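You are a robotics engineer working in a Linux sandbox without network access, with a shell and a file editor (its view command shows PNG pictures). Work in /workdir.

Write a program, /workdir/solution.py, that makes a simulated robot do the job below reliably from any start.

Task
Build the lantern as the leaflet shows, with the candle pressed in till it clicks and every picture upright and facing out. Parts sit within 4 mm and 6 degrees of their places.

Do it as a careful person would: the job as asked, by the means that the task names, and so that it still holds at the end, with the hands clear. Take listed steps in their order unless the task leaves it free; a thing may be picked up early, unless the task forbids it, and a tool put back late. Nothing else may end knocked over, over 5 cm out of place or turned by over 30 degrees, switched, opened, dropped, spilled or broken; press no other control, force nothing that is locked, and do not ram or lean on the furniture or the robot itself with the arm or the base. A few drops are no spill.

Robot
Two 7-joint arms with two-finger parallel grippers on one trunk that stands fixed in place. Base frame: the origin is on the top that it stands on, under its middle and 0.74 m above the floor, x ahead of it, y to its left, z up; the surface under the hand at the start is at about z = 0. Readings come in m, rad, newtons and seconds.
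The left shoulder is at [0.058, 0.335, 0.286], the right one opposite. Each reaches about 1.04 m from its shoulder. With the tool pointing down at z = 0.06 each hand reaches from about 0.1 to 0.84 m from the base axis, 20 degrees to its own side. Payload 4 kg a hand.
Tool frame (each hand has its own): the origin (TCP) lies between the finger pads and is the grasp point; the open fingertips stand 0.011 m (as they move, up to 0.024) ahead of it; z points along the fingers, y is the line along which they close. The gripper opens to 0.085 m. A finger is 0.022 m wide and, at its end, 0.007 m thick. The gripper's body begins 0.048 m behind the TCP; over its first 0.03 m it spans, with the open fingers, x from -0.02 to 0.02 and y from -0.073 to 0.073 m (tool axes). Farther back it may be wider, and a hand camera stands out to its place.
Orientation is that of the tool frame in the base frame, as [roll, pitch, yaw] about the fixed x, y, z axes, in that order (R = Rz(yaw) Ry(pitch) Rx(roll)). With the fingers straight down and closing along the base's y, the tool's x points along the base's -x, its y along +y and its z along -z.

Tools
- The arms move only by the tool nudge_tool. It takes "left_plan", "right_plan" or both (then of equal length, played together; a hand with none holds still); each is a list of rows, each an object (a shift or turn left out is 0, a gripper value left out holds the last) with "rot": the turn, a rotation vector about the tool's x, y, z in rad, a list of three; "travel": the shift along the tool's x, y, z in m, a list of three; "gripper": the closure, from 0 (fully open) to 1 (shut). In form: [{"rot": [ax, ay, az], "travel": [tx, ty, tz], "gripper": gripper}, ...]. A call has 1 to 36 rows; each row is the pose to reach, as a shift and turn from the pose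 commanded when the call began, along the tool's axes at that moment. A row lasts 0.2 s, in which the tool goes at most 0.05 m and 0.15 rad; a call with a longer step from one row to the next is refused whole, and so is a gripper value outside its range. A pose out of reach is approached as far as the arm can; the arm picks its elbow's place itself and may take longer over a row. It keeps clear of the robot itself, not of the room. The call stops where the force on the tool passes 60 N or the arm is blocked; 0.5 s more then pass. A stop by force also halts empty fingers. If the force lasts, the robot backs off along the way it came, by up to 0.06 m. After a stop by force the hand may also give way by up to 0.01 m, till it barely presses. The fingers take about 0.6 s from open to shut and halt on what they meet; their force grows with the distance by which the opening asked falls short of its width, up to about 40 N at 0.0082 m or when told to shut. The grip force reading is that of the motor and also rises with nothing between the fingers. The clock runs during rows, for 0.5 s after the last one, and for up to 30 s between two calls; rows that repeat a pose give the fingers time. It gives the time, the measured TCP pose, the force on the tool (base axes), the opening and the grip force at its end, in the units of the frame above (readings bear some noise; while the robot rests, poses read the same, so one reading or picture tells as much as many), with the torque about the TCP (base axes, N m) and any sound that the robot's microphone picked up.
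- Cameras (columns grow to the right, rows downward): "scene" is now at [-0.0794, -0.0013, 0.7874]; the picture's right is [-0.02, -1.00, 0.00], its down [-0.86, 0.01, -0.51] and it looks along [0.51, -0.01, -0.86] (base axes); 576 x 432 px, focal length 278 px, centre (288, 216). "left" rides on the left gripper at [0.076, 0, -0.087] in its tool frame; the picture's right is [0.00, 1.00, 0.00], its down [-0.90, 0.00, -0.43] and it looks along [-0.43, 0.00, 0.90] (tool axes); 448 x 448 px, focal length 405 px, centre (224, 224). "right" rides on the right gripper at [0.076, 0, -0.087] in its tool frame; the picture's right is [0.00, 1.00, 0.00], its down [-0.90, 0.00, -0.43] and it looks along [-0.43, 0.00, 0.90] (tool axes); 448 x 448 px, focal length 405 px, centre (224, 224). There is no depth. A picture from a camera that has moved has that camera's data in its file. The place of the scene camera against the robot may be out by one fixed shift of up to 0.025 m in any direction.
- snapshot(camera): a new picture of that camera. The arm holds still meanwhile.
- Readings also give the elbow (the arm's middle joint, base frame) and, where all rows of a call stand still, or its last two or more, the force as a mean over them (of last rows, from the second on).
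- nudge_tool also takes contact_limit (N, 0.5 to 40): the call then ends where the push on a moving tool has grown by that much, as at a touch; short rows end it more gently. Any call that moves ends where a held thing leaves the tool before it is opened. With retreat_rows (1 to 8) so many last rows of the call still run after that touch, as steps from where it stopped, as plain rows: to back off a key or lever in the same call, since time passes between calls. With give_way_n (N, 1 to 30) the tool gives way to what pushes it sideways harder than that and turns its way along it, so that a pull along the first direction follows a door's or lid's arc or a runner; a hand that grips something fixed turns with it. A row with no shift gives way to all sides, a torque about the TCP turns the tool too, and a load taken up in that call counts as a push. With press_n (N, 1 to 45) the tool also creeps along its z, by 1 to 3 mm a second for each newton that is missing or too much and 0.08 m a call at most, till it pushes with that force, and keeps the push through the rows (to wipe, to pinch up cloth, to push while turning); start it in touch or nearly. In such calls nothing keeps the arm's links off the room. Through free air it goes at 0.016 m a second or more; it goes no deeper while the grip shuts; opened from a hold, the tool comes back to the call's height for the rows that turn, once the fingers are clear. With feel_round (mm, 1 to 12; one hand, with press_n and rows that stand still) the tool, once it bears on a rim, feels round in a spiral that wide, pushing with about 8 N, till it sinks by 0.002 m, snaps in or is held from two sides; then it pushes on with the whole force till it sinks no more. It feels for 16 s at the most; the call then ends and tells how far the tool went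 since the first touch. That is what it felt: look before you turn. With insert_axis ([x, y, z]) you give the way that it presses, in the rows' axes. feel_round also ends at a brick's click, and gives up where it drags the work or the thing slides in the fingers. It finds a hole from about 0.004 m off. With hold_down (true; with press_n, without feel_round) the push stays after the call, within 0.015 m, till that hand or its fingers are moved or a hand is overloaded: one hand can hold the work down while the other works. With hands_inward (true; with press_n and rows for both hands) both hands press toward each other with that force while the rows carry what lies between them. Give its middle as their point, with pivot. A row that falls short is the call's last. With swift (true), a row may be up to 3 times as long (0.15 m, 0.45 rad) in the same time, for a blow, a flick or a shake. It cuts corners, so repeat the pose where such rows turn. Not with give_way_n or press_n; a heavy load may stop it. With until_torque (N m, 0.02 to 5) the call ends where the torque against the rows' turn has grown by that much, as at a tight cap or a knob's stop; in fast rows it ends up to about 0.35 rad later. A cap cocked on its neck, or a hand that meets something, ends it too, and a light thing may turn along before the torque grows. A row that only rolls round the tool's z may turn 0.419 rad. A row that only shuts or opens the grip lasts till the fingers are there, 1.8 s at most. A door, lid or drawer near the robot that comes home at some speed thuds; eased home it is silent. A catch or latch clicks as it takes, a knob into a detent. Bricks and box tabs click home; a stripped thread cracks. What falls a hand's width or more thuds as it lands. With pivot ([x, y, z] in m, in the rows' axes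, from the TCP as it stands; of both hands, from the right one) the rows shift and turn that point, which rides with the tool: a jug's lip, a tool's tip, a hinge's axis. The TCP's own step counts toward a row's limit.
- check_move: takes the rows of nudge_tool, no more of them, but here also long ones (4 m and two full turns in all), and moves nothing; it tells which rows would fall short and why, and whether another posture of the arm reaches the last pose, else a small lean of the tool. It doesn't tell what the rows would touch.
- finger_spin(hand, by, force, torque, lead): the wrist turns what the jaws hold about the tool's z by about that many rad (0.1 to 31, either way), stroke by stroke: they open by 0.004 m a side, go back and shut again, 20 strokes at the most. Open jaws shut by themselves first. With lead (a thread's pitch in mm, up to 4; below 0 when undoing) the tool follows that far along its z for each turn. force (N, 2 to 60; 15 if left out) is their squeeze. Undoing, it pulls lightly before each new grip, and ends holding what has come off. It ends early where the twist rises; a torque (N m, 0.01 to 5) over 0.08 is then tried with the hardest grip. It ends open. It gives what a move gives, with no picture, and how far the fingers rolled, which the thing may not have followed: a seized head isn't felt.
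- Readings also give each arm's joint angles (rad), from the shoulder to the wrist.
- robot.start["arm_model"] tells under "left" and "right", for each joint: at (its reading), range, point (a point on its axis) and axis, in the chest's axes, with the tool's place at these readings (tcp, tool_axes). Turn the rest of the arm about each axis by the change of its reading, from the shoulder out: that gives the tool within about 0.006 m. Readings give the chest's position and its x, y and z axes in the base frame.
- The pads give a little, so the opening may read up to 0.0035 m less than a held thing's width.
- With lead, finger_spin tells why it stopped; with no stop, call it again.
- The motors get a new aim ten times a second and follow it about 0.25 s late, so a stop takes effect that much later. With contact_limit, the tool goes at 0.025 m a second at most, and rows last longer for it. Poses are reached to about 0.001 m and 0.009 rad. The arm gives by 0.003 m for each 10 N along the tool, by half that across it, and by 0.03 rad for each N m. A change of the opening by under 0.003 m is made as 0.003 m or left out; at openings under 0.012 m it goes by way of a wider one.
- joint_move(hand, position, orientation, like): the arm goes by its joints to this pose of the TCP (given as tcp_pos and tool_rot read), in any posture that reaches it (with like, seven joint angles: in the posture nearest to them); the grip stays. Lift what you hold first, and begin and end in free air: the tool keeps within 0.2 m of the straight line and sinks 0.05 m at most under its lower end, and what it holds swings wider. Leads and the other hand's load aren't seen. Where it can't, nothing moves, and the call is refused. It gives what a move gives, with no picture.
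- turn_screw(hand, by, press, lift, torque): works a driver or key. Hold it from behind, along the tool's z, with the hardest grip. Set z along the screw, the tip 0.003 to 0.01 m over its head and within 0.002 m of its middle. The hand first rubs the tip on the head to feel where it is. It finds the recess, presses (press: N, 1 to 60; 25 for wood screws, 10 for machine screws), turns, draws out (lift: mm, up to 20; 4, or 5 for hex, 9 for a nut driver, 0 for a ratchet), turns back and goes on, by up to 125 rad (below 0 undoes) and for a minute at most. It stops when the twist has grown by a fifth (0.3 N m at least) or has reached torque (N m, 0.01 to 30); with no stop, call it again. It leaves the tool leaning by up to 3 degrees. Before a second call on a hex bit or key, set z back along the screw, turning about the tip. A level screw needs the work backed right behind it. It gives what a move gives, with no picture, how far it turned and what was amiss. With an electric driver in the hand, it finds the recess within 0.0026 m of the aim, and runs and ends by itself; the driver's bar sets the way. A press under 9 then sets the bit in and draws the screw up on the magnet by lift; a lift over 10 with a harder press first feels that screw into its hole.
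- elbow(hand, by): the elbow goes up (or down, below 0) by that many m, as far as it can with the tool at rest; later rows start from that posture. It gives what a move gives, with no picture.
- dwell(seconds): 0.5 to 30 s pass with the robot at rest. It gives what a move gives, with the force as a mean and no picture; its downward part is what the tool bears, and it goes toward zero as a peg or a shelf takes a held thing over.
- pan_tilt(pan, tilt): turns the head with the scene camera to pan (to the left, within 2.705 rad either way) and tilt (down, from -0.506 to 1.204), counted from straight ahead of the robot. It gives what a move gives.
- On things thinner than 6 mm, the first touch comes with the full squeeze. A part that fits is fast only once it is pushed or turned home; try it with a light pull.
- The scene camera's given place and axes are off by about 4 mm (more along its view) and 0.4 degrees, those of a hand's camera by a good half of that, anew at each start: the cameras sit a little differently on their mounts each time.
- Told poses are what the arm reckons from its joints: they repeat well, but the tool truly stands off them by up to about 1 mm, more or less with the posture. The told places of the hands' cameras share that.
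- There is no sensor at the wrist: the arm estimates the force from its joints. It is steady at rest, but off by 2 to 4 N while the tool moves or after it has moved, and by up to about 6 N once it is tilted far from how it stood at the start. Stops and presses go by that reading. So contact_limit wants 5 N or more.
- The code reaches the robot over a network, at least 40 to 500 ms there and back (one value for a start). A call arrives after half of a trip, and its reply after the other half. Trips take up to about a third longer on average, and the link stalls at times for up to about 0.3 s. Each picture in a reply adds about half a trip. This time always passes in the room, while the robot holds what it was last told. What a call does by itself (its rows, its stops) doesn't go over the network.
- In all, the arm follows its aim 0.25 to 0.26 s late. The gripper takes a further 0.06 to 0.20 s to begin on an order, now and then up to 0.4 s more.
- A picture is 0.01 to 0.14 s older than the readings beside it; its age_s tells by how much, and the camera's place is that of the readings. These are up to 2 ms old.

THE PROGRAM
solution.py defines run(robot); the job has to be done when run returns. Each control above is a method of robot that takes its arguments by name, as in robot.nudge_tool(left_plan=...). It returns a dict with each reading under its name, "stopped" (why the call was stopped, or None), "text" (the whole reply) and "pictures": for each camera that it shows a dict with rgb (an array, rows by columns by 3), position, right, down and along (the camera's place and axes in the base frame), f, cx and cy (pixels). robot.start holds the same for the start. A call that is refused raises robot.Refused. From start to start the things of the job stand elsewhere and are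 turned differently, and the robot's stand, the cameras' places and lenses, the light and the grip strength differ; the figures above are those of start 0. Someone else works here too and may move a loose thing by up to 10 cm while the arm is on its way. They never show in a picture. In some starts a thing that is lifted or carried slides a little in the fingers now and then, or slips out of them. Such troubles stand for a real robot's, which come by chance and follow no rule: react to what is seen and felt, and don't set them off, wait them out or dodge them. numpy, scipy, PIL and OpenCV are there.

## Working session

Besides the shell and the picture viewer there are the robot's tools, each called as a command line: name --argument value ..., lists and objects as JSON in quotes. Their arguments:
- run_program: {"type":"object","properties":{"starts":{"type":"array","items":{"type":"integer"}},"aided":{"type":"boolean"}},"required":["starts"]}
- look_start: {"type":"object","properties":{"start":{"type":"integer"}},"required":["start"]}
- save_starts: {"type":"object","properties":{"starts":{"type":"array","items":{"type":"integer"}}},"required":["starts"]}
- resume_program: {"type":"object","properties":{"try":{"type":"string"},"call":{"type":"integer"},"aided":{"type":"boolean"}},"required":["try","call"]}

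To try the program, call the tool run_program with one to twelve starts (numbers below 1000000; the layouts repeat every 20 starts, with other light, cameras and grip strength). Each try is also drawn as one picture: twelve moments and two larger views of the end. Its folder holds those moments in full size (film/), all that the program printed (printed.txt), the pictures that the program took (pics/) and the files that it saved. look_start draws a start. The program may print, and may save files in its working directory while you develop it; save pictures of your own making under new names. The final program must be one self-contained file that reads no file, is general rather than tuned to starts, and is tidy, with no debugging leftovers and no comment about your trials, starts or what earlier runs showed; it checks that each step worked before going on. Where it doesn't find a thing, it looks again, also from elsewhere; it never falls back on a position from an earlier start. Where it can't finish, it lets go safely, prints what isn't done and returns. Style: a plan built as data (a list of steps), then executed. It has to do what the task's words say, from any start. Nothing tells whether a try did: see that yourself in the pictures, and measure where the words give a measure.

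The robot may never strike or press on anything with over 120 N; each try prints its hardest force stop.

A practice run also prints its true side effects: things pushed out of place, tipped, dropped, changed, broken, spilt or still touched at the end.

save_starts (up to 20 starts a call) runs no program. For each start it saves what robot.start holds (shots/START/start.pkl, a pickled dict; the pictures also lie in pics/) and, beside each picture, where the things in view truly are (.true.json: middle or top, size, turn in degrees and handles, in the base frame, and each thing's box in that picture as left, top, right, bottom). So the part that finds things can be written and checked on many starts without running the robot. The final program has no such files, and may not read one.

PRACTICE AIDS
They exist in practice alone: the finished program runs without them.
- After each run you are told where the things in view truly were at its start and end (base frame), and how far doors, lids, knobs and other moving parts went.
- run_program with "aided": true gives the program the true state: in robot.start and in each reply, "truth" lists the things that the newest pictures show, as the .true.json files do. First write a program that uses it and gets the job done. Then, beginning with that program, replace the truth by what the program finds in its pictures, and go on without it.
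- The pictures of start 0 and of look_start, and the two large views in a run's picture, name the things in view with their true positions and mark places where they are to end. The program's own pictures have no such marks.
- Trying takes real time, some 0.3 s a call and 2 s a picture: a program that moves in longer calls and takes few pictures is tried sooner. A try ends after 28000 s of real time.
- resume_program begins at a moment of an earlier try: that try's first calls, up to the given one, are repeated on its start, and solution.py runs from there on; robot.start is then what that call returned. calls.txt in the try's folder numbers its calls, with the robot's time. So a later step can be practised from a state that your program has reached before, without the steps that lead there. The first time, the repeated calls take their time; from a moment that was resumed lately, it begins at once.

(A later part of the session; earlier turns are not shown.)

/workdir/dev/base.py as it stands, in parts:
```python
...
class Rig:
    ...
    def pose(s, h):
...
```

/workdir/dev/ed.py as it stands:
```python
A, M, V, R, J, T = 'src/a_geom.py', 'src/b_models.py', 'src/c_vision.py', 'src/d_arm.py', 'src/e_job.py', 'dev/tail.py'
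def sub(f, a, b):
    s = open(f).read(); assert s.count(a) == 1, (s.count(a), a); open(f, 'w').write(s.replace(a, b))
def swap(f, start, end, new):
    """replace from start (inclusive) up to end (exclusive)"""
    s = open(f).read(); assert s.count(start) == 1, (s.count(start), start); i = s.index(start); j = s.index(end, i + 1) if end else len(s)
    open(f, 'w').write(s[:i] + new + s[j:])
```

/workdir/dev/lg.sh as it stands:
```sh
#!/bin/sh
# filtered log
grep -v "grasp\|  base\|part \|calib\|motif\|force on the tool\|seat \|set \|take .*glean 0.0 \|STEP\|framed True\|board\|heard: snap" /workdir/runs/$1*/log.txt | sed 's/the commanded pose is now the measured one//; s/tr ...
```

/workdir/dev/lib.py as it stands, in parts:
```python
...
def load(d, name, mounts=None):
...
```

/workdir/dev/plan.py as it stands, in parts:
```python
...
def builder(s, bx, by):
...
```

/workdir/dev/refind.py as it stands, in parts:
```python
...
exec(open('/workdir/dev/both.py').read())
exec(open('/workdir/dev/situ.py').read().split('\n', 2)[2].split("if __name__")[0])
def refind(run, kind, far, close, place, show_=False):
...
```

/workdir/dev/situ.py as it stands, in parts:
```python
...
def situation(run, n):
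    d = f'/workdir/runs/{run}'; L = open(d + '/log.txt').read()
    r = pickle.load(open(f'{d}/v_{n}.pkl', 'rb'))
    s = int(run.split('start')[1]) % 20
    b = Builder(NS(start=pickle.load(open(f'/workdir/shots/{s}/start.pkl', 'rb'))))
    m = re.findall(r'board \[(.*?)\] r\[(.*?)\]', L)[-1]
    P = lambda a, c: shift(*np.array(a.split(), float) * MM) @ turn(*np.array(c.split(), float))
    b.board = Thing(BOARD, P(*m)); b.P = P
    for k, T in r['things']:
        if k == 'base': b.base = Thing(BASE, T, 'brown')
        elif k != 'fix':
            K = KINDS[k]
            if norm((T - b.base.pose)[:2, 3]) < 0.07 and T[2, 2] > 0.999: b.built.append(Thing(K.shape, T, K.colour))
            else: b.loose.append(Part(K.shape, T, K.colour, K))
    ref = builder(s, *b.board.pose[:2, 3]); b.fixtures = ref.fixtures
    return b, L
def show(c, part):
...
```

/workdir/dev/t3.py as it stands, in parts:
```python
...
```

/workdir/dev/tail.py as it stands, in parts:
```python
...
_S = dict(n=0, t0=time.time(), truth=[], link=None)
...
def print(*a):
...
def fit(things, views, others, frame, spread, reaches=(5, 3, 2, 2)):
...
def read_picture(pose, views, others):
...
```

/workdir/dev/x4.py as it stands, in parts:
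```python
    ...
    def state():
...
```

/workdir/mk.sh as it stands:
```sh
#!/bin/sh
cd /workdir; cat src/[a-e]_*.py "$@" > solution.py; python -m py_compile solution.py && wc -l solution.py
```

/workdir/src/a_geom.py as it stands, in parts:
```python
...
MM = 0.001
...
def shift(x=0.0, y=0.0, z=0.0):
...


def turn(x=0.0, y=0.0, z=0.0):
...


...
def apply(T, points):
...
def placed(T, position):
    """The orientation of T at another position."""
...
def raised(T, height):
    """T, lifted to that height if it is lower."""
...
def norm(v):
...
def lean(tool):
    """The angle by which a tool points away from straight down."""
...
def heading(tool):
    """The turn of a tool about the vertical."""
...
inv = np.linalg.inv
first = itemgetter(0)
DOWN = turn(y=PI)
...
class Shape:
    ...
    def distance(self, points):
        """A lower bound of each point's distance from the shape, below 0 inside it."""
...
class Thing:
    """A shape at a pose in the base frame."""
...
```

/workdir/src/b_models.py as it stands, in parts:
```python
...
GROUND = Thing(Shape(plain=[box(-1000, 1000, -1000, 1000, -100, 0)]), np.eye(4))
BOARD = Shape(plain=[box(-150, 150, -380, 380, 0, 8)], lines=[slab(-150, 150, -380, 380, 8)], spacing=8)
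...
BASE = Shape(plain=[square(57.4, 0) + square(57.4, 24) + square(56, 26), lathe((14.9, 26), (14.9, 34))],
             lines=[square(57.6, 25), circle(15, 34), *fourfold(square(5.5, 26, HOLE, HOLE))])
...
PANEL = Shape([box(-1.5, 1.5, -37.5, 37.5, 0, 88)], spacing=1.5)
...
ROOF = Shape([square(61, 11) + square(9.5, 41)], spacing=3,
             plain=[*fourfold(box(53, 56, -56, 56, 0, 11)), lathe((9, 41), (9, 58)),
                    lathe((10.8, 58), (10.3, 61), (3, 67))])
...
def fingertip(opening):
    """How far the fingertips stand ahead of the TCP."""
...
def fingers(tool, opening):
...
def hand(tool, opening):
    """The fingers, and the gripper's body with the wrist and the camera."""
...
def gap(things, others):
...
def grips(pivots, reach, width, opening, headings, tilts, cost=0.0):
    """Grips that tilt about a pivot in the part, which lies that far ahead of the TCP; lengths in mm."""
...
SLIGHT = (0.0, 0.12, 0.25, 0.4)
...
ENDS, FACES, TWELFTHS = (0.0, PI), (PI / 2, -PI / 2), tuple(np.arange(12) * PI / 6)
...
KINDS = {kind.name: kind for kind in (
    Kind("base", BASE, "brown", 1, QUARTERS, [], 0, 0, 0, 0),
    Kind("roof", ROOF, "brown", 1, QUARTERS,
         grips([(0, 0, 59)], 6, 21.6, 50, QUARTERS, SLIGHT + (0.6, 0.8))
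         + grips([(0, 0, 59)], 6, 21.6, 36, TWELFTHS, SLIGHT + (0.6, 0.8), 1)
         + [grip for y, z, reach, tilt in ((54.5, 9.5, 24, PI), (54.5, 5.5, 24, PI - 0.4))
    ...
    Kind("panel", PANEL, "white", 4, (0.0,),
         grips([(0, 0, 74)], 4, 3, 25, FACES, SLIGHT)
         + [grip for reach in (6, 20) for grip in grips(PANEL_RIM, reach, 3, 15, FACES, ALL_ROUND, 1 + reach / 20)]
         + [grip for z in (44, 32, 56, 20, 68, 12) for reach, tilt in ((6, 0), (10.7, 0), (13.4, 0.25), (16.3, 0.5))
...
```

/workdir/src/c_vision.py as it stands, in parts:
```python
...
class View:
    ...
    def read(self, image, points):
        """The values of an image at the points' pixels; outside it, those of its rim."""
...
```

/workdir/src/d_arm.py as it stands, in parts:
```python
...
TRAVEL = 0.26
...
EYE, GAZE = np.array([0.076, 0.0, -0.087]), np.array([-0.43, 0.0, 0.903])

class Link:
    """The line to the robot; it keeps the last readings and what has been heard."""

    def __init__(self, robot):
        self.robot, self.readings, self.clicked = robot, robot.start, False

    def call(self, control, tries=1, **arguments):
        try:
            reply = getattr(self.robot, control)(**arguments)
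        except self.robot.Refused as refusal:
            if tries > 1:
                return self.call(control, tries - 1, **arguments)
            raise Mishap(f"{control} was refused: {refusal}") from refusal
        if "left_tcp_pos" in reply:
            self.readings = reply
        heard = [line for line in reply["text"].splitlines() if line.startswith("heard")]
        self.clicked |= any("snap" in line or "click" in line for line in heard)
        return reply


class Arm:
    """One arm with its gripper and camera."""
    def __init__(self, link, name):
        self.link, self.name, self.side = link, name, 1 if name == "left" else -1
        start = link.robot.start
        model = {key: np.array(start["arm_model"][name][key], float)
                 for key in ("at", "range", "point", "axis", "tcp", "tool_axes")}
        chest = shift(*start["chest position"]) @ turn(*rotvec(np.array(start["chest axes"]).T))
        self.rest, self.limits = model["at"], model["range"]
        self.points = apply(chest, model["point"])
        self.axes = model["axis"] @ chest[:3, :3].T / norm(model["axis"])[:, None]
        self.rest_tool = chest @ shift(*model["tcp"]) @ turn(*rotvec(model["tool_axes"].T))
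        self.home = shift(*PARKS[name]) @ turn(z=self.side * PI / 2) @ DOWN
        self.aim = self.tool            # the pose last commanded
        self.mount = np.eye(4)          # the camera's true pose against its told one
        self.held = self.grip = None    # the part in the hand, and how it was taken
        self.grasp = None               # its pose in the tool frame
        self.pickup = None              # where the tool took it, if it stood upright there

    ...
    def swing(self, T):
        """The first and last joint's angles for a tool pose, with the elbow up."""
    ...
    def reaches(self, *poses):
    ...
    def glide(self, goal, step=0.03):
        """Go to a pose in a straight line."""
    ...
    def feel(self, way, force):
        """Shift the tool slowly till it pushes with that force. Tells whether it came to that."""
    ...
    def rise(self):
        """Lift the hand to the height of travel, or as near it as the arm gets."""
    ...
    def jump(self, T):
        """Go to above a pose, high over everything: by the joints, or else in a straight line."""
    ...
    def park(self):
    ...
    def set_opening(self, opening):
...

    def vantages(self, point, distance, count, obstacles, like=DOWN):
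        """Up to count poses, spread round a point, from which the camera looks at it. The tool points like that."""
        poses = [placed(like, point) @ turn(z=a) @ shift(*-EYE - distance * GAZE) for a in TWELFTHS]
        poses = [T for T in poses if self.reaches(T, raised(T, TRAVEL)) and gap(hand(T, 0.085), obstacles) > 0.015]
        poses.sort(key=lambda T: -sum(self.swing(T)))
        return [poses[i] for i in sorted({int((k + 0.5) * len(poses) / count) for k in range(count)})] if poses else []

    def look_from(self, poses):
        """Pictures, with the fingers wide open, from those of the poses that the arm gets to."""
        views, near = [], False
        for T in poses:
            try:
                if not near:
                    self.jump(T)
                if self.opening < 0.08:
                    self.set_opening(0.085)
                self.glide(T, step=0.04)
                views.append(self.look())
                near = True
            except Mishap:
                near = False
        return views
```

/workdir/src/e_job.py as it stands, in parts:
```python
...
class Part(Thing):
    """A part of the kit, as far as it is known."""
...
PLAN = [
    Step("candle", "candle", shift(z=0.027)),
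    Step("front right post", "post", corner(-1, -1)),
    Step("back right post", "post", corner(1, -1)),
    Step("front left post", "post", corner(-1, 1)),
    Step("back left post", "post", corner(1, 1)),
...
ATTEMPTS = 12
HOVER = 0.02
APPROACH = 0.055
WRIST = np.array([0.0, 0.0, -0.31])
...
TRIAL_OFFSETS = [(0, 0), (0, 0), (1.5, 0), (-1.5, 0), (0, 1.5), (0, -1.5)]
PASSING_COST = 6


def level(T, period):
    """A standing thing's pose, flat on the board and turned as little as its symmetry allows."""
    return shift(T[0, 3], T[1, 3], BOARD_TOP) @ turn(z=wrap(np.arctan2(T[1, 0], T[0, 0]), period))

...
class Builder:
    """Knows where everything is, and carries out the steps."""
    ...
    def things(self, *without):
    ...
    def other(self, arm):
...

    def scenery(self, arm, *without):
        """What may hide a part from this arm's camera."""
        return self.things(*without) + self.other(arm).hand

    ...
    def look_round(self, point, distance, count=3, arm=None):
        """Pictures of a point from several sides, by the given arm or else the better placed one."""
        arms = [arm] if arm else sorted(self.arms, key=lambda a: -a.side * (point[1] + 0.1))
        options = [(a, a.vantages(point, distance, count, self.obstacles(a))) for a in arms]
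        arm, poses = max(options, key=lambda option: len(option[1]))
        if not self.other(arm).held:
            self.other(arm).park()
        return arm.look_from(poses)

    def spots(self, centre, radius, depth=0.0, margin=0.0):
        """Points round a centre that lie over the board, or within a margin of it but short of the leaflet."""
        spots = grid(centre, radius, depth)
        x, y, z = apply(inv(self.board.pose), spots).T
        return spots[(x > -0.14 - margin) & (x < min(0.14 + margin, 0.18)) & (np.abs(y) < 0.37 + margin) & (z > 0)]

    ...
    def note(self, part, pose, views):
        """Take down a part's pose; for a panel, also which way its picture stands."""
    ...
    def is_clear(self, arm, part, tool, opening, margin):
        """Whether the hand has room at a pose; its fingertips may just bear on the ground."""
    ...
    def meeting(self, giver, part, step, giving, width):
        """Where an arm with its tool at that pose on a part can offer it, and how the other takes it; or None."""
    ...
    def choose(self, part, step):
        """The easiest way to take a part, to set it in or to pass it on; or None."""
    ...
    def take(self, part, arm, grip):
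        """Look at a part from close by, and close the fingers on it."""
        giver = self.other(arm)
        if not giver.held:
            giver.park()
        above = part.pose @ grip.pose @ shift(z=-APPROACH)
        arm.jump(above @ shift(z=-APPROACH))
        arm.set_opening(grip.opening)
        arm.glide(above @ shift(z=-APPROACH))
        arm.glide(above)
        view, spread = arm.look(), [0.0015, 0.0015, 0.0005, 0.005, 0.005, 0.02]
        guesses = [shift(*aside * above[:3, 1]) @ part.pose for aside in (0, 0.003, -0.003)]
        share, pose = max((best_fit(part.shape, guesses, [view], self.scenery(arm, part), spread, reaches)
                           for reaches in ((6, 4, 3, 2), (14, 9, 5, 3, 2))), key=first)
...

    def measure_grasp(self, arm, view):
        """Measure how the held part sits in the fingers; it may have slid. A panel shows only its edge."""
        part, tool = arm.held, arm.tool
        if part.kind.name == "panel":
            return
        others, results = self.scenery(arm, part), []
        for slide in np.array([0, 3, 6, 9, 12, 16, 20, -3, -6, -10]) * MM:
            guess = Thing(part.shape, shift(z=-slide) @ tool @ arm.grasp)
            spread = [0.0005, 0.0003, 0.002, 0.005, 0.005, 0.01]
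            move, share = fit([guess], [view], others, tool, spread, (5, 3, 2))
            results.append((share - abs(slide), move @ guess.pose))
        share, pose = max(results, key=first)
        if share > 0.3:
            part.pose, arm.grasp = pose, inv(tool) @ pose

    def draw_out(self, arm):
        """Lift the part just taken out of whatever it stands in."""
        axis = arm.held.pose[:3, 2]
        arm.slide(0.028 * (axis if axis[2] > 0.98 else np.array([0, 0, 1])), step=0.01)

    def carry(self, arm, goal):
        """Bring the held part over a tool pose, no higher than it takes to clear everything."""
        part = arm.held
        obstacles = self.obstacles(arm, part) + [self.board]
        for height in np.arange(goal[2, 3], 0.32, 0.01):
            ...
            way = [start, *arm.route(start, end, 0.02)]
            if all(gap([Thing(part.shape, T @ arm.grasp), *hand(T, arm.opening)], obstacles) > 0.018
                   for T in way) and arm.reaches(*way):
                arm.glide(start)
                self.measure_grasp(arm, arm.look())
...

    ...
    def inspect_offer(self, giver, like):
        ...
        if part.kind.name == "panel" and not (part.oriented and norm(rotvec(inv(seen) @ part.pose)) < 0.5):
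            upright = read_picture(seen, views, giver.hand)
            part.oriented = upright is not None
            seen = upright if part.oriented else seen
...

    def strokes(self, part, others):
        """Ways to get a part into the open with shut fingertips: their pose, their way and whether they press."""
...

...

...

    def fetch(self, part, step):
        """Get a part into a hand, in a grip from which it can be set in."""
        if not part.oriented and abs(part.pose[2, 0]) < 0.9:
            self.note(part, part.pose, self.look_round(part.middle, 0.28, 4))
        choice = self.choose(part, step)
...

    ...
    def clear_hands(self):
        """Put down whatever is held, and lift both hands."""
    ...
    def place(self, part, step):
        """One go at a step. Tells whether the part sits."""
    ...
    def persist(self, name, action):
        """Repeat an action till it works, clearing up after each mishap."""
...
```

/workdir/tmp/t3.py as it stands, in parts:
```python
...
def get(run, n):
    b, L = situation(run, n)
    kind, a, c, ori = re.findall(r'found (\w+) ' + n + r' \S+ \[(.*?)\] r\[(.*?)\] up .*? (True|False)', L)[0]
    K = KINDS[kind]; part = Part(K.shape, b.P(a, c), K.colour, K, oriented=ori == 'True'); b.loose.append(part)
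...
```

```bash
cd /workdir; cat > tmp/e.py <<'EOF'
exec(open('dev/ed.py').read())
sub(M, '''         grips([(0, 0, 74)], 4, 3, 25, FACES, SLIGHT)
''', '''         grips([(0, 0, 58)], 4, 3, 25, FACES, SLIGHT) + grips([(0, 0, 74)], 4, 3, 25, FACES, SLIGHT, 0.8)
''')
swap(J, '    def measure_grasp(', '    def draw_out(', '''    def measure_grasp(self, arm, view):
        """Measure how the held part sits in the fingers, where it may have slid."""
        part, tool = arm.held, arm.tool
        spread, doubt = EDGE_ON if part.kind.name == "panel" else IN_FULL_VIEW
        others, results = self.scenery(arm, part), []
        for slide in np.array([0, 3, 6, 9, 12, 16, 20, 24, -3, -6, -10]) * MM:
            guess = Thing(part.shape, shift(z=-slide) @ tool @ arm.grasp)
            move, share = fit([guess], [view], others, tool, spread, (5, 3, 2))
            results.append((share - abs(slide), inv(tool) @ move @ guess.pose))
        share, grasp = max(results, key=first)
        if share > 0.3 and (np.abs(grasp - arm.grasp)[:3, 3] > doubt).any():
            part.pose, arm.grasp = tool @ grasp, grasp

''')
sub(J, '''HOVER = 0.02
''', '''HOVER = 0.028
''')
sub(J, '''PASSING_COST = 6
''', '''PASSING_COST = 6

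# How a held part may move in the tool frame, and the least shift that the hand's own camera can tell.
IN_FULL_VIEW = (0.0005, 0.0003, 0.002, 0.005, 0.005, 0.01), (0.0, 0.0, 0.0)
EDGE_ON = (0.0002, 0.0003, 0.001, 0.02, 0.002, 0.003), (0.0025, 0.002, 0.006)
''')
sub(J, "obstacles) > 0.018\n", "obstacles) > HOVER - 0.002\n")
sub(J, '''    def spots(self, centre''', '''    def look_at_faces(self, panel):
        """Pictures of both faces of a panel, each from well in front of it, by whichever free hand gets there."""
        views = []
        for normal in (panel.pose[:3, 0], -panel.pose[:3, 0]):
            options = []
            for arm, tilt in itertools.product(self.arms, (0, 0.4, 0.8)):
                obstacles = self.obstacles(arm) + [GROUND] + (self.other(arm).hand if self.other(arm).held else [])
                like = turn(*tilt * np.cross([0, 0, 1], normal)) @ DOWN
                poses = [] if arm.held else arm.vantages(panel.middle, 0.25, 12, obstacles, like)
                options += [(abs(0.6 + normal @ T[:3, :3] @ GAZE) + 0.1 * tilt, arm, T) for T in poses]
            for _, arm, T in sorted(options, key=first)[:1]:
                if not self.other(arm).held:
                    self.other(arm).park()
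                views += arm.look_from([T])
        return views

    def spots(self, centre''')
sub(J, "self.note(part, part.pose, self.look_round(part.middle, 0.28, 4))", "self.note(part, part.pose, self.look_at_faces(part))")
sub(J, '''            upright = read_picture(seen, views, giver.hand)
''', '''            upright = read_picture(seen, views + self.look_at_faces(Thing(PANEL, seen)), giver.hand)
''')
EOF
python tmp/e.py; cat > tmp/t4.py <<'EOF'
exec(open('/workdir/dev/plan.py').read().split("if __name__")[0])
Arm.park = lambda self: None
for s, bx, by in ((0, .345, -.04), (3, .345, -.14), (5, .295, -.04)):
    b = builder(s, bx, by)
    for p in b.loose:
        if p.kind.name == 'panel':
            out = []; t = time.time()
            Arm.look_from = lambda self, poses: out.append((self.name, round(float(p.pose[:3, 0] @ poses[0][:3, :3] @ GAZE), 2), round(lean(poses[0]), 2), np.round(poses[0][:3, 3] * 1000))) or []
            b.look_at_faces(p); print(np.round(p.middle * 1000), out, round(time.time() - t, 1))
EOF
python tmp/t4.py; python dev/plan.py
```

```text
[ 267. -200.   52.] [('left', -0.58, np.float64(0.4), array([ 198., -173.,  174.])), ('right', 0.67, np.float64(0.4), array([ 346., -184.,  169.]))] 4.8
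[ 267. -325.   52.] [('right', -0.4, np.float64(0.0), array([ 239., -309.,  191.])), ('right', 0.67, np.float64(0.4), array([ 346., -309.,  169.]))] 5.7
[ 397. -200.   52.] [('right', -0.58, np.float64(0.4), array([ 328., -173.,  174.])), ('right', 0.52, np.float64(0.4), array([ 465., -227.,  174.]))] 5.3
[ 397. -325.   52.] [('left', -0.72, np.float64(0.4), array([ 317., -341.,  169.])), ('right', 0.52, np.float64(0.4), array([ 465., -352.,  174.]))] 10.0
[ 267. -300.   52.] [('right', -0.4, np.float64(0.0), array([ 239., -284.,  191.])), ('right', 0.67, np.float64(0.4), array([ 346., -284.,  169.]))] 5.7
[ 267. -425.   52.] [('right', -0.46, np.float64(0.0), array([ 235., -425.,  191.])), ('right', 0.67, np.float64(0.4), array([ 346., -409.,  169.]))] 7.5
[ 397. -300.   52.] [('left', -0.58, np.float64(0.4), array([ 328., -327.,  174.])), ('right', 0.52, np.float64(0.4), array([ 465., -327.,  174.]))] 7.2
[ 397. -425.   52.] [('right', -0.58, np.float64(0.4), array([ 328., -452.,  174.])), ('right', 0.52, np.float64(0.4), array([ 465., -452.,  174.]))] 7.4
[ 217. -200.   52.] [('right', -0.46, np.float64(0.0), array([ 185., -200.,  191.])), ('right', 0.67, np.float64(0.4), array([ 296., -184.,  169.]))] 5.4
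[ 217. -325.   52.] [('right', -0.03, np.float64(0.0), array([ 217., -294.,  191.])), ('right', 0.67, np.float64(0.4), array([ 296., -309.,  169.]))] 6.6
[ 347. -200.   52.] [('left', -0.58, np.float64(0.4), array([ 278., -173.,  174.])), ('right', 0.52, np.float64(0.4), array([ 415., -227.,  174.]))] 5.0
[ 347. -325.   52.] [('left', -0.58, np.float64(0.4), array([ 278., -298.,  174.])), ('right', 0.52, np.float64(0.4), array([ 415., -352.,  174.]))] 6.8
0.345 -0.04 26 can(0.26,0.10) l 0.00 1.6>2.4 | pos(0.27,0.23) l 0.00 3.1>3.1 | pos(0.39,0.23) l 0.00 3.1>-0.0 | pos(0.27,0.30) l 0.12 3.1>1.6 | pos(0.39,0.30) l 0.00 3.1>1.6 | pan(0.39,-0.20) r 0.03 -1.6>1.6 | pan(0.26,-0.20) r 0.03 -1.6>3.1 | pan(0.39,-0.33) r 0.03 -1.6>-0.0 | pan(0.26,-0.33) r 0.12 -1.6>-1.6 | roo(0.41,0.12) l 0.00 3.1>1.6
0.345 0.01 13 can(0.26,0.15) l 0.00 3.1>2.4 | pos(0.27,0.28) l 0.12 3.1>3.1 | pos(0.39,0.28) l 0.00 3.1>-0.0 | pos(0.27,0.35) l 0.12 3.1>1.6 | pos(0.39,0.35) l 0.00 3.1>1.6 | pan(0.39,-0.15) r 0.03 -1.6>1.6 | pan(0.26,-0.15) r 0.03 -1.6>3.1 | pan(0.39,-0.28) r 0.03 -1.6>-0.0 | pan(0.26,-0.28) r 0.12 -1.6>-1.6 | roo(0.41,0.17) l 0.00 3.1>1.6
0.345 -0.14 14 can(0.26,0.00) l 0.00 1.6>2.4 | pos(0.27,0.12) l 0.00 3.1>3.1 | pos(0.39,0.12) l 0.00 3.1>-0.0 | pos(0.27,0.20) l 0.00 3.1>1.6 | pos(0.39,0.20) l 0.00 3.1>1.6 | pan(0.39,-0.30) r 0.03 -1.6>1.6 | pan(0.26,-0.30) r 0.25 1.6>0.0 | pan(0.39,-0.43) r 0.03 1.6>-3.1 | pan(0.26,-0.43) r 0.03 -1.6>-1.6 | roo(0.41,0.02) l 0.00 3.1>1.6
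0.345 -0.09 7 can(0.26,0.05) l 0.00 1.6>2.4 | pos(0.27,0.18) l 0.00 3.1>3.1 | pos(0.39,0.18) l 0.00 3.1>-0.0 | pos(0.27,0.25) l 0.00 3.1>1.6 | pos(0.39,0.25) l 0.00 3.1>1.6 | pan(0.39,-0.25) r 0.03 -1.6>1.6 | pan(0.26,-0.25) r 0.03 -1.6>3.1 | pan(0.39,-0.38) r 0.03 1.6>-3.1 | pan(0.26,-0.38) r 0.12 1.6>1.6 | roo(0.41,0.07) l 0.00 3.1>1.6
0.295 -0.04 49 can(0.21,0.10) l 0.00 1.6>2.4 | pos(0.22,0.23) l 0.12 3.1>3.1 | pos(0.34,0.23) l 0.00 3.1>-0.0 | pos(0.22,0.30) l 0.25 3.1>1.6 | pos(0.34,0.30) l 0.00 3.1>1.6 | pan(0.34,-0.20) r 0.03 -1.6>1.6 | pan(0.21,-0.20) l 0.03 1.6>-0.0 | pan(0.34,-0.33) r 0.03 -1.6>-0.0 | pan(0.21,-0.33) l 0.12 1.6>1.6 | roo(0.36,0.12) l 0.00 3.1>1.6
```

```bash
cd /workdir; cat > tmp/e.py <<'EOF'
exec(open('dev/ed.py').read())
swap(R, '    def vantages(', '    def look_from(', '''    def can_look(self, T, obstacles):
        return self.reaches(T, raised(T, TRAVEL)) and gap(hand(T, 0.085), obstacles) > 0.015

    def vantages(self, point, distance, count, obstacles, like=DOWN):
        """Up to count poses within reach, spread round a point, from which the camera looks at it."""
        poses = [T for T in viewpoints(point, distance, like) if self.can_look(T, obstacles)]
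        poses.sort(key=lambda T: -sum(self.swing(T)))
        return [poses[i] for i in sorted({int((k + 0.5) * len(poses) / count) for k in range(count)}) if poses]

''')
sub(R, '''class Link:''', '''def viewpoints(point, distance, like):
    """Poses of a tool that points like that, with its camera looking at a point from a distance."""
    return [placed(like, point) @ turn(z=angle) @ shift(*-EYE - distance * GAZE) for angle in TWELFTHS]


class Link:''')
swap(J, '    def look_at_faces(', '    def spots(self', '''    def look_at_faces(self, panel):
        """Pictures of both faces of a panel, each from well in front of it, by whichever free hand gets there."""
        likes = [DOWN] + [turn(z=angle) @ turn(y=tilt) @ DOWN for angle in TWELFTHS for tilt in (0.35, 0.7)]
        poses = [T for like in likes for T in viewpoints(panel.middle, 0.27, like) if T[2, :3] @ GAZE < -0.6]
        arms = [arm for arm in self.arms_near(panel.middle) if not arm.held]
        busy = [thing for arm in self.arms if arm.held for thing in arm.hand]
        views = []
        for normal in (panel.pose[:3, 0], -panel.pose[:3, 0]):
            poses.sort(key=lambda T: abs(0.6 + normal @ T[:3, :3] @ GAZE) + 0.3 * lean(T))
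            for T, arm in itertools.product(poses, arms):
                if arm.can_look(T, self.obstacles(arm) + busy):
                    self.make_way(arm)
                    views += arm.look_from([T])
                    break
        return views

''')
sub(J, '''        arms = [arm] if arm else sorted(self.arms, key=lambda a: -a.side * (point[1] + 0.1))
''', '''        arms = [arm] if arm else self.arms_near(point)
''')
sub(J, '''        if not self.other(arm).held:
            self.other(arm).park()
        return arm.look_from(poses)
''', '''        self.make_way(arm)
        return arm.look_from(poses)
''')
sub(J, '''    def scenery(self''', '''    def arms_near(self, point):
        """The arms, the one on the point's side first."""
        return sorted(self.arms, key=lambda arm: -arm.side * (point[1] + 0.1))

    def make_way(self, arm):
        """Park the other arm, unless it holds something."""
        if not self.other(arm).held:
            self.other(arm).park()

    def scenery(self''')
sub(J, '''        if not giver.held:
            giver.park()
        above''', '''        self.make_way(arm)
        above''')
EOF
python tmp/e.py; python tmp/t4.py | sed 's/np.float64//g; s/array//g'
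```

```text
[ 267. -200.   52.] [('right', -0.61, (0.35), ([ 200., -154.,  192.])), ('right', 0.6, (0.35), ([ 347., -206.,  192.]))] 0.1
[ 267. -325.   52.] [('right', -0.54, (0.35), ([ 206., -390.,  187.])), ('right', 0.6, (0.35), ([ 347., -331.,  192.]))] 0.5
[ 397. -200.   52.] [('right', -0.61, (0.35), ([ 330., -154.,  192.])), ('right', 0.6, (0.35), ([ 477., -206.,  192.]))] 0.1
[ 397. -325.   52.] [('right', -0.61, (0.35), ([ 330., -279.,  192.])), ('right', 0.6, (0.35), ([ 477., -331.,  192.]))] 0.1
[ 267. -300.   52.] [('right', -0.54, (0.35), ([ 206., -235.,  187.])), ('right', 0.6, (0.35), ([ 347., -306.,  192.]))] 0.8
[ 267. -425.   52.] [('right', -0.61, (0.35), ([ 200., -471.,  192.])), ('right', 0.6, (0.35), ([ 347., -431.,  192.]))] 0.2
[ 397. -300.   52.] [('right', -0.61, (0.35), ([ 330., -254.,  192.])), ('right', 0.6, (0.35), ([ 477., -306.,  192.]))] 0.1
[ 397. -425.   52.] [('right', -0.61, (0.35), ([ 330., -379.,  192.])), ('right', 0.6, (0.35), ([ 477., -431.,  192.]))] 0.1
[ 217. -200.   52.] [('right', -0.46, (0.0), ([ 176., -200.,  209.])), ('right', 0.6, (0.35), ([ 297., -206.,  192.]))] 0.3
[ 217. -325.   52.] [('right', -0.4, (0.35), ([ 182., -252.,  192.])), ('right', 0.6, (0.35), ([ 297., -331.,  192.]))] 3.6
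[ 347. -200.   52.] [('right', -0.61, (0.35), ([ 280., -154.,  192.])), ('right', 0.6, (0.35), ([ 427., -206.,  192.]))] 0.1
[ 347. -325.   52.] [('right', -0.61, (0.35), ([ 280., -279.,  192.])), ('right', 0.6, (0.35), ([ 427., -331.,  192.]))] 0.1
```

```bash
cd /workdir; cat > tmp/t5.py <<'EOF'
exec(open('/workdir/tmp/t3.py').read().split("if __name__ == '__main__':\n    b, part")[0])
from collections import Counter
b, part, step = get('019_start31', '110'); print(step.name, part.oriented, np.round(part.middle * 1000), np.round(part.pose[:3, :3], 2))
for arm in b.arms:
    C = Counter()
    for g in part.kind.grips:
        tool = part.pose @ g.pose
        if lean(tool) >= 1.1: continue
        way = [tool @ shift(z=-back) for back in (0, 0.015, 0.035, APPROACH, 2 * APPROACH)]
        if not all(b.is_clear(arm, part, T, g.opening, 0.7 * MM) for T in way): C['clear'] += 1
        elif not b.is_clear(arm, part, tool, g.width, 0): C['clear2'] += 1
        elif not gap(hand(tool, g.opening), [part]) > 0.5 * MM: C['self'] += 1
        else:
            r = [arm.reaches(T) for T in (tool, way[-1], raised(way[-1], TRAVEL), raised(tool, 0.22))]
            C[str(r)] += 1; print(arm.name, g.width, round(lean(tool), 2), np.round(tool[:3, 2], 2), r, all(r) and b.meeting(arm, part, step, g.pose, g.width) is not None)
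    print(arm.name, C)
print([(np.round(t.middle * 1000), t.shape is ROOF) for t in b.things(part) if norm(t.middle - part.middle) < 0.15])
EOF
python tmp/t5.py
```

```text
front panel True [365. 238.  23.] [[ 0.26 -0.69  0.68]
 [ 0.25 -0.63 -0.73]
 [ 0.93  0.36  0.01]]
right Counter({'clear': 69, 'clear2': 3})
left Counter({'clear2': 43, 'clear': 29})
[(array([365., 121.,  41.]), True), (array([225., 224.,  17.]), False), (array([345., 224.,  17.]), False), (array([345., 299.,  17.]), False)]
```

```bash
cd /workdir; cat dev/x_edge.py | head -50; sh dev/lg.sh 019_start27 170 | tail -32; sh dev/lg.sh 019_start31 170 | tail -22
```

```text
def run(robot):
    S = dict(r=robot.start)
    def tool():
        r = S['r']; return shift(*r['right_tcp_pos']) @ turn(*Rotation.from_euler('xyz', r['right_tool_rot']).as_rotvec())
    S['aim'] = tool()
    def go(T, n, **k):
        M = inv(S['aim']) @ T
        rows = [dict(travel=(M[:3, 3] * i / n).tolist(), rot=(rotvec(M) * i / n).tolist()) for i in range(1, n + 1)]
        S['r'] = robot.nudge_tool(right_plan=rows, **k); S['aim'] = tool() if S['r']['stopped'] else T
        return S['r']['stopped']
    def grip(w):
        S['r'] = robot.nudge_tool(right_plan=[dict(gripper=float(1 - w / 0.085))]); return S['r']['right_grip_width'], S['r']['right_grasp_force'], S['r']['right_wrist_force'][2]
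    for reach, w in TRIALS:
        go(placed(S['aim'], S['aim'][:3, 3] * [1, 1, 0] + [0, 0, 0.09]), 5); grip(0.084)
        t = min([o for o in robot.snapshot(camera='right')['truth'] if 'panel' in o['name']], key=lambda o: norm(np.array(o['centre']) - tool()[:3, 3]))
        if t['centre'][2] > 0.0105: print('not flat', t['centre']); break
        h = np.radians(t['yaw']) - PI / 2; h0 = heading(S['aim']); h = h0 + wrap(h - h0, PI)
        T = shift(*t['centre'][:2], 0.0095 + reach * MM) @ turn(z=h) @ DOWN
        go(shift(z=0.02) @ T, 14)
        if go(T, 6, contact_limit=9) and tool()[2, 3] > T[2, 3] + 0.002: print('blocked'); break
        S['aim'] = placed(T, tool()[:3, 3] * [0, 0, 1] + T[:3, 3] * [1, 1, 0]) if S['r']['stopped'] else T
        g = grip(w * MM); z = tool()[2, 3]; out = []
        go(shift(z=0.012) @ T, 2)
        for i in range(7):
            u = min([o for o in robot.snapshot(camera='right')['truth'] if 'panel' in o['name']], key=lambda o: norm(np.array(o['centre']) - tool()[:3, 3]))
            out.append(round(1000 * (tool()[2, 3] - u['centre'][2]), 1).item())
            if u['centre'][2] < 0.012: break
            if i % 2: S['r'] = robot.dwell(seconds=10)
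            else:
                go(shift(z=0.012) @ T @ shift(z=reach * MM) @ turn(y=0.15) @ shift(z=-reach * MM), 1); go(shift(z=0.012) @ T, 1)
        else: go(shift(z=0.001) @ T, 2)
        print(reach, w, g, round(z * 1000, 1), out)
        grip(0.084)
TRIALS = [(10.7, 73), (10.7, 71), (10.7, 0), (9, 73), (9, 71), (9, 0), (12, 73), (12, 71), (12, 0), (10.7, 67), (10.7, 73), (10.7, 0)]
 389.6 found panel 049 0.77 [ 358.3 -150.8 28.5] r[0.42 0.604 1.33 ] up [0.63 0.05 0.78] x [ 0.12 0.98 -0.17] True | t-e [1.2 0.4 0.2] tilt 39 yaw 166.0 63
 417.2 take panel right 050 0.74 head 2.98 lean 0.44 glean 0.25 w 0.0027 28.6 [ 358.3 -150.3 28.7] r[0.421 0.603 1.328] | t-e [1.1 0. 0.1] tilt 39 yaw 166.0
 488.4 nudge_tool None ['heard: thud']
 490.5 DROP panel row 4 at [ 297.4 -156.1 222.1] 0.0
 490.5 PRINT left panel: the panel slipped out of the right hand.
 537.3 polish 067 3 0.69 [ 0.8 0.8 -0.6] r[-0.004 -0. -0.005]
 537.3 polish 067 3 0.69 [-0. 0. 0.1] r[0.001 0. 0. ]
 537.3 found panel 067 0.75 [ 367.6 -145.9 41.3] r[-1.533 -1.093 1.695] up [-0.98 -0.18 -0.01] x [-0.15 0.86 -0.49] False | t-e [ 0.7 -0.2 -0. ] tilt 90 yaw 100.0 61
 616.6 DISLODGED [array([ 324.1, -194. , 260.8]), array([380. , 260.1, 300. ])]
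 616.6 PRINT left panel: no hand could get at the panel.
 661.7 polish 077 3 0.69 [-0.2 0.3 0.3] r[-0.004 -0. 0.005]
 661.7 polish 077 3 0.68 [-0. -0. 0.] r[-0.001 0. 0. ]
 661.7 found panel 077 0.73 [ 280.8 -161. 41.3] r[-1.602 0.768 -1.456] up [0.99 0.17 0. ] x [ 0.15 -0.86 0.49] False | t-e [ 0.8 -0.4 -0.5] tilt 90 yaw 100.0 64
 741.5 DISLODGED [array([ 323.9, -194. , 260.9]), array([380. , 260.1, 300. ])]
 741.5 PRINT left panel: no hand could get at the panel.
 786.9 polish 087 3 0.76 [ 0.5 -0.4 0.6] r[0.001 0.002 0.004]
 786.9 polish 087 3 0.76 [-0. -0. -0.] r[-0. 0. -0.]
 786.9 found panel 087 0.79 [ 282.1 -169. 36.8] r[-1.722 0.543 -1.539] up [0.97 0.25 0. ] x [ 0.19 -0.74 0.65] False | t-e [ 1.3 0. -0. ] tilt 90 yaw 105.0 61
 863.2 DISLODGED [array([ 324.4, -197.8, 260.3]), array([380. , 260.1, 300. ])]
 863.2 PRINT left panel: no hand could get at the panel.
 908.3 polish 097 3 0.69 [ 0.8 -0.3 0.1] r[-0.002 -0.009 0.002]
 908.3 polish 097 3 0.69 [-0. 0. 0.] r[0. 0.001 0. ]
 908.3 found panel 097 0.79 [ 281.8 -168.9 36.5] r[0.485 1.55 0.846] up [0.97 0.24 0.01] x [-0.17 0.73 -0.66] False | t-e [1.5 0.5 0. ] tilt 90 yaw 104.0 62
 983.7 DISLODGED [array([ 324.1, -198.1, 260. ]), array([380. , 260.1, 300. ])]
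 983.7 PRINT left panel: no hand could get at the panel.
1028.7 polish 107 3 0.76 [ 0.7 -0.9 0. ] r[0. 0.001 0.005]
1028.7 polish 107 3 0.76 [ 0. 0. -0.] r[ 0. 0. -0.]
1028.7 found panel 107 0.78 [ 281.3 -170.5 35.6] r[0.445 1.562 0.838] up [0.97 0.26 0.01] x [-0.18 0.7 -0.69] False | t-e [1.2 0.2 0. ] tilt 90 yaw 105.0 67
1104.3 DISLODGED [array([ 323.6, -199.7, 260.1]), array([380. , 260.1, 300. ])]
1104.3 PRINT left panel: no hand could get at the panel.
1104.3 PRINT Stopped: left panel failed 6 times. Not done: left panel, right panel, front panel, roof.
1108.1 real 1245
1299.1 polish 122 3 0.82 [-0. 0. -0.] r[0. 0. 0.]
1299.1 found panel 122 0.82 [335.1 269.7 22.7] r[ 1.742 -0.399 1.483] up [ 0.68 -0.73 0. ] x [0.26 0.25 0.93] True | t-e [-0. -0.5 0.2] tilt 90 yaw -137.0 55
1338.6 REFUSED joint_move was refused: it found no way there; nothing moved [0.36500550086895955, 0.2374924049518519, 0.26]
1338.6 REFUSED joint_move was refused: it found no way there; nothing moved [0.36500550086895955, 0.2374924049518519, 0.26]
1346.4 SHORT right hand out of reach, approached as far as the arm can: row 8 (row 8: the arm would meet the other arm; short by 0.029 m and 0.052 rad)
1346.4 PRINT front panel: the right arm fell short: out of reach.
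1395.7 polish 128 3 0.81 [0. 0.2 0.2] r[-0. -0.001 0.011]
1395.7 polish 128 3 0.81 [-0. 0. -0.] r[0. 0. 0.]
1395.7 found panel 128 0.83 [335.1 269.9 22.6] r[ 1.742 -0.4 1.484] up [ 0.68 -0.73 0. ] x [0.26 0.25 0.93] True | t-e [-0. -0.6 0.2] tilt 90 yaw -137.0 57
1436.0 REFUSED joint_move was refused: it found no way there; nothing moved [0.3650294105913011, 0.23762413258333848, 0.26]
1436.0 REFUSED joint_move was refused: it found no way there; nothing moved [0.3650294105913011, 0.23762413258333848, 0.26]
1444.1 SHORT right hand out of reach, approached as far as the arm can: row 8 (row 8: the arm would meet the other arm; short by 0.029 m and 0.052 rad)
1444.1 PRINT front panel: the right arm fell short: out of reach.
1493.9 polish 134 3 0.85 [-0.7 -0.1 0.3] r[0.001 0.003 0.018]
1493.9 polish 134 3 0.85 [ 0. 0. -0.] r[ 0. -0. -0.]
1493.9 found panel 134 0.85 [335.1 269.8 22.8] r[ 1.741 -0.398 1.483] up [ 0.68 -0.73 0. ] x [0.26 0.25 0.93] True | t-e [-0.1 -0.6 -0. ] tilt 90 yaw -137.0 55
1534.8 REFUSED joint_move was refused: it found no way there; nothing moved [0.3650800918656596, 0.2375758475018088, 0.26]
1534.8 REFUSED joint_move was refused: it found no way there; nothing moved [0.3650800918656596, 0.2375758475018088, 0.26]
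1542.6 SHORT right hand out of reach, approached as far as the arm can: row 8 (row 8: the arm would meet the other arm; short by 0.029 m and 0.052 rad)
1542.6 PRINT front panel: the right arm fell short: out of reach.
1542.6 PRINT Stopped: front panel failed 6 times. Not done: front panel, roof.
1547.4 real 1646
```

```bash
cd /workdir; cat > tmp/e.py <<'EOF'
exec(open('dev/ed.py').read())
swap(J, '    def strokes(', '    def fetch(', '''    def strokes(self, part):
        """Untried ways to get a part into the open with shut fingertips: tool pose, way and whether they press."""
        def room(way):
            gaps = np.array([Thing(part.shape, shift(*s * way) @ part.pose).gap(others) for s in (0.2, 0.4, 0.7, 1)])
            return np.minimum(gaps, 5 * gaps).clip(max=0.03).sum()

        others = self.obstacles(self.arms_near(part.middle)[0], part)
        skin = apply(part.pose, part.shape.skin)
        top = skin[skin[:, 2] > skin[:, 2].max() - 0.005].mean(0)
        inner = [(part.middle + point) / 2 for point in (part.middle, *skin[::len(skin) // 5])]
        flat = part.kind.name == "panel" and abs(part.pose[2, 0]) > 0.85
        ways = sorted((0.06 * turn(z=angle)[:3, 0] for angle in TWELFTHS), key=room, reverse=True)
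        for way, press in itertools.product(ways[:6], (flat, not flat)):
            if any(press == pressed and norm(way - went) < 0.035 for went, pressed in part.strokes[-3:]):
                continue
            spots = inner if press else [top - [0, 0, 0.009], top - [0, 0, 0.004], *inner]
            back, margin = (shift(z=0.002), 0.0) if press else (shift(*-way / 20), 0.002)
            for tilt, spot, angle in itertools.product((0, 0.35), spots, TWELFTHS):
                tool = shift(*spot) @ turn(z=angle) @ DOWN @ turn(y=tilt) @ shift(z=-fingertip(0))
                while gap([fingers(shift(z=z) @ tool, 0) for z in (0, 0.02)], [part]) < margin:
                    tool = back @ tool
                yield tool, way, press

    def dislodge(self, part):
        """Push or drag a part that no hand can get at into the open."""
        for tool, way, press in self.strokes(part):
            poses = [shift(z=0.04) @ tool, tool, shift(*way / 2) @ tool, shift(*way) @ tool]
            for arm in self.arms_near(part.middle):
                if all(self.is_clear(arm, part, T, 0, 2 * MM) for T in poses) and arm.reaches(*poses, raised(tool, TRAVEL)):
                    part.strokes += ((way, press),)
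                    self.make_way(arm)
                    arm.jump(tool)
                    arm.set_opening(0.0)
                    arm.glide(poses[0])
                    if arm.feel([0, 0, -0.04 - 0.015 * press], 6) == press:
                        arm.slide([0, 0, -0.001 * press])
                        arm.feel(way, 9)
                    return arm.rise()

''')
EOF
python tmp/e.py; cat > tmp/t6.py <<'EOF'
exec(open('/workdir/tmp/t3.py').read().split("if __name__ == '__main__':\n    b, part")[0])
for name in ('park', 'set_opening', 'glide', 'slide', 'rise'): setattr(Arm, name, lambda *a, **k: None)
Arm.jump = lambda self, T: print('  ', self.name, np.round(apply(T, np.array([0, 0, fingertip(0)])) * 1000), round(lean(T), 2), round(heading(T), 1), np.round(part.strokes[-1][0] * 1000), part.strokes[-1][1], round(time.time() - t))
Arm.feel = lambda *a: False
for run, n in (('019_start27', '067'), ('019_start27', '107'), ('019_start31', '110'), ('016_start3', '064'), ('016_start2', '039'), ('016_start1', '185')):
    b, part, step = get(run, n); t = time.time(); print(run, part.kind.name, np.round(part.middle * 1000), np.round(part.pose[2, :3], 2), 'base', np.round(b.base.middle * 1000), show(b.choose(part, step), part), round(time.time() - t))
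    for i in range(4): t = time.time(); b.dislodge(part)
EOF
python tmp/t6.py
cat > dev/mkstate.py <<'EOF'
# python dev/mkstate.py RUN VIEW KIND -> dev/state.py : the builder's knowledge at that view, one part of KIND lost
exec(open('/workdir/dev/situ.py').read().split("if __name__ == '__main__':\n  for run")[0])
run, n, kind = sys.argv[1:4]
b, L = situation(run, n); s = int(run.split('start')[1]) % 20
start = pickle.load(open(f'/workdir/shots/{s}/start.pkl', 'rb'))
mounts = {m[0]: b.P(m[1], m[2]).tolist() for m in re.findall(r'calib (\w+) \[(.*?)\] r\[(.*?)\]', L)}
a, c = re.findall(r'found \w+ ' + n + r' \S+ \[(.*?)\] r\[(.*?)\]', L)[0]
nm = lambda t: next(k for k, x in KINDS.items() if x.shape is t.shape or x.holder is t.shape)
S = dict(start={k: start[k] for k in ('arm_model', 'chest position', 'chest axes')}, mounts=mounts, board=b.board.pose.tolist(), base=b.base.pose.tolist(),
         fix=[(nm(t), t.pose.tolist()) for t in b.fixtures], built=[(nm(t), t.pose.tolist()) for t in b.built], loose=[(nm(t), t.pose.tolist()) for t in b.loose], lost=(kind, b.P(a, c).tolist()))
open('/workdir/dev/state.py', 'w').write('\nSTATE = ' + repr(S).replace('array', 'np.array') + '\n')
print(len(b.built), len(b.loose))
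EOF
cat > dev/resume.py <<'EOF'

def _run(robot):
    robot.start.update(STATE['start']); A = np.array
    b = Builder(robot); _S['b'] = b; _S['link'] = b.link
    for arm in b.arms: arm.mount = A(STATE['mounts'][arm.name])
    b.board = Thing(BOARD, A(STATE['board'])); b.base = Thing(BASE, A(STATE['base']), 'brown')
    b.fixtures = [Thing(KINDS[k].holder, A(T)) for k, T in STATE['fix']]
    b.built = [Thing(KINDS[k].shape, A(T), KINDS[k].colour) for k, T in STATE['built']]
    b.loose = [Part(KINDS[k].shape, A(T), KINDS[k].colour, KINDS[k]) for k, T in STATE['loose']]
    k, T = STATE['lost']; part = Part(KINDS[k].shape, A(T), KINDS[k].colour, KINDS[k], lost=True); b.loose.append(part)
    step = next(s for s in PLAN if s.kind == k and not any(norm((t.pose - b.base.pose @ s.seat)[:3, 3]) < 0.005 for t in b.built))
    b.clear_hands()
    try: b.persist(step.name, lambda: b.place(part, step)); print('DONE', step.name)
    except Stuck as e: print(e)
ATTEMPTS = 5
EOF
python dev/mkstate.py 019_start27 067 panel; ./mk.sh dev/tail.py dev/state.py dev/resume.py; awk '$2>486 && $2<500' runs/019_start27/calls.txt; grep -n "DROP" runs/019_start31/log.txt
```

```text
019_start27 panel [ 324. -154.   41.] [-0.49 -0.87 -0.01] base [334. -90.  25.] NONE 17
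   left [ 321. -121.   70.] 0.35 -0.0 [ -0. -60.   0.] False 9
   right [ 324. -154.   61.] 0.0 -0.0 [ -0. -60.   0.] True 0
   right [ 324. -154.   67.] 0.0 2.1 [-52. -30.   0.] True 13
   right [ 324. -154.   67.] 0.0 2.6 [ 52. -30.   0.] True 23
019_start27 panel [ 324. -159.   36.] [-0.69  0.73  0.01] base [333. -90.  25.] NONE 11
   left [ 317. -120.   59.] 0.35 -0.0 [ -0. -60.   0.] False 9
   right [ 324. -159.   50.] 0.0 -0.0 [ -0. -60.   0.] True 0
   right [ 324. -159.   52.] 0.0 2.1 [-52. -30.   0.] True 12
   left [ 262. -152.   23.] 0.35 -2.6 [ 52. -30.   0.] False 18
019_start31 panel [365. 238.  23.] [0.93 0.36 0.01] base [285. -39.  25.] NONE 13
   left [365. 238.  31.] 0.0 0.5 [30. 52.  0.] True 0
   left [331. 198.  32.] 0.0 0.5 [30. 52.  0.] False 2
   left [365. 238.  31.] 0.0 0.5 [-52. -30.   0.] True 0
   left [372. 232.  32.] 0.0 0.5 [-52. -30.   0.] False 1
016_start3 panel [ 488. -138.    9.] [ 1.    0.   -0.01] base [ 334. -141.   25.] NONE 3
   right [ 489. -109.   13.] 0.0 -0.5 [-52.  30.   0.] True 3
   left [ 470. -145.   17.] 0.35 0.5 [-52. -30.   0.] True 23
   right [ 488. -138.   11.] 0.0 -0.0 [ 0. 60.  0.] True 51
   right [ 488. -210.    5.] 0.0 -0.5 [ 0. 60.  0.] False 56
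016_start2 candle [ 365. -250.   27.] [ 1.   -0.    0.01] base [284. -41.  25.] NONE 1
   right [ 329. -261.   26.] 0.0 1.6 [60.  0.  0.] False 8
   right [ 356. -261.   46.] 0.0 1.6 [60.  0.  0.] True 5
   left [ 364. -264.   46.] 0.0 0.5 [ 30. -52.   0.] True 20
   right [ 364. -264.   46.] 0.0 1.6 [30. 52.  0.] True 35
016_start1 panel [404. -72.  25.] [ 0.92  0.4  -0.01] base [334.  10.  25.] NONE 9
   left [404. -72.  33.] 0.0 1.6 [60.  0.  0.] True 1
   left [347. -72.  25.] 0.0 1.6 [60.  0.  0.] False 3
   left [404. -72.  33.] 0.0 1.6 [-60.   0.   0.] True 1
   left [458. -72.  25.] 0.0 1.6 [-60.   0.   0.] False 6
6 3
1651 solution.py
239 486.4 s nudge_tool
240 486.5 s snapshot
241 488.4 s nudge_tool
242 489.5 s dwell
243 490.5 s nudge_tool
244 491.5 s nudge_tool
245 496.9 s joint_move
246 498.2 s nudge_tool
247 499.0 s nudge_tool
248 499.2 s snapshot
90: 445.2 DROP panel row 3 at [ 243.4 -127.7  222.1] 0.0
116: 643.8 DROP panel row 4 at [ 318.1 -212.9  222.7] 0.0
142: 859.0 DROP panel row 9 at [242.8 -39.1 271.9] 0.0
```

resume_program --try "019_start27" --call 243 --aided true

```text
start 27: the program ran to its end; ended at 1066 s after 152 calls; force stops 0; side effects: none; picture: runs/024_start27/film.png
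truly, at the start (base frame, m): grooved post middle [0.275, 0.175, 0.062], turned -90.0 degrees; grooved post middle [0.275, 0.25, 0.062], turned -90.0 degrees; grooved post middle [0.395, 0.175, 0.062], turned -90.0 degrees; grooved post middle [0.395, 0.25, 0.062], turned -90.0 degrees; picture panel middle [0.266, -0.25, 0.052], turned -90.0 degrees; picture panel middle [0.266, -0.375, 0.052], turned -90.0 degrees; picture panel middle [0.396, -0.25, 0.052], turned -90.0 degrees; picture panel middle [0.396, -0.375, 0.052], turned -90.0 degrees; lantern roof middle [0.415, 0.07, 0.042], turned -90.0 degrees; electric candle middle [0.26, 0.05, 0.035], turned -90.0 degrees; lantern leaflet middle [0.635, -0.18, 0.133], turned -90.0 degrees; lantern base middle [0.335, -0.09, 0.025], turned -90.0 degrees; lantern kit board middle [0.345, -0.09, 0.013], turned -90.0 degrees
truly, at the end (base frame, m): grooved post middle [0.377, -0.132, 0.07], turned 90.0 degrees; grooved post middle [0.293, -0.048, 0.07], turned 180.0 degrees; grooved post middle [0.293, -0.131, 0.07], turned -90.0 degrees; grooved post middle [0.377, -0.047, 0.07], turned -180.0 degrees; picture panel middle [0.329, -0.013, 0.03], turned 74.0 degrees; picture panel middle [0.265, -0.375, 0.052], turned -90.0 degrees; picture panel middle [0.377, -0.089, 0.078], turned 90.0 degrees; picture panel middle [0.395, -0.375, 0.052], turned -90.0 degrees; lantern roof middle [0.415, 0.07, 0.042], turned -90.0 degrees; electric candle middle [0.335, -0.089, 0.061], turned -45.0 degrees; lantern base middle [0.335, -0.089, 0.025], turned -90.0 degrees; lantern kit board middle [0.345, -0.09, 0.013], turned -90.0 degrees; lantern leaflet middle [0.635, -0.18, 0.133], turned -90.0 degrees
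left panel: no hand could get at the panel.
left panel: no hand could get at the panel.
left panel: no hand could get at the panel.
left panel: the fingers missed the panel.
left panel: the panel slipped out of the right hand.
left panel failed 5 times
```

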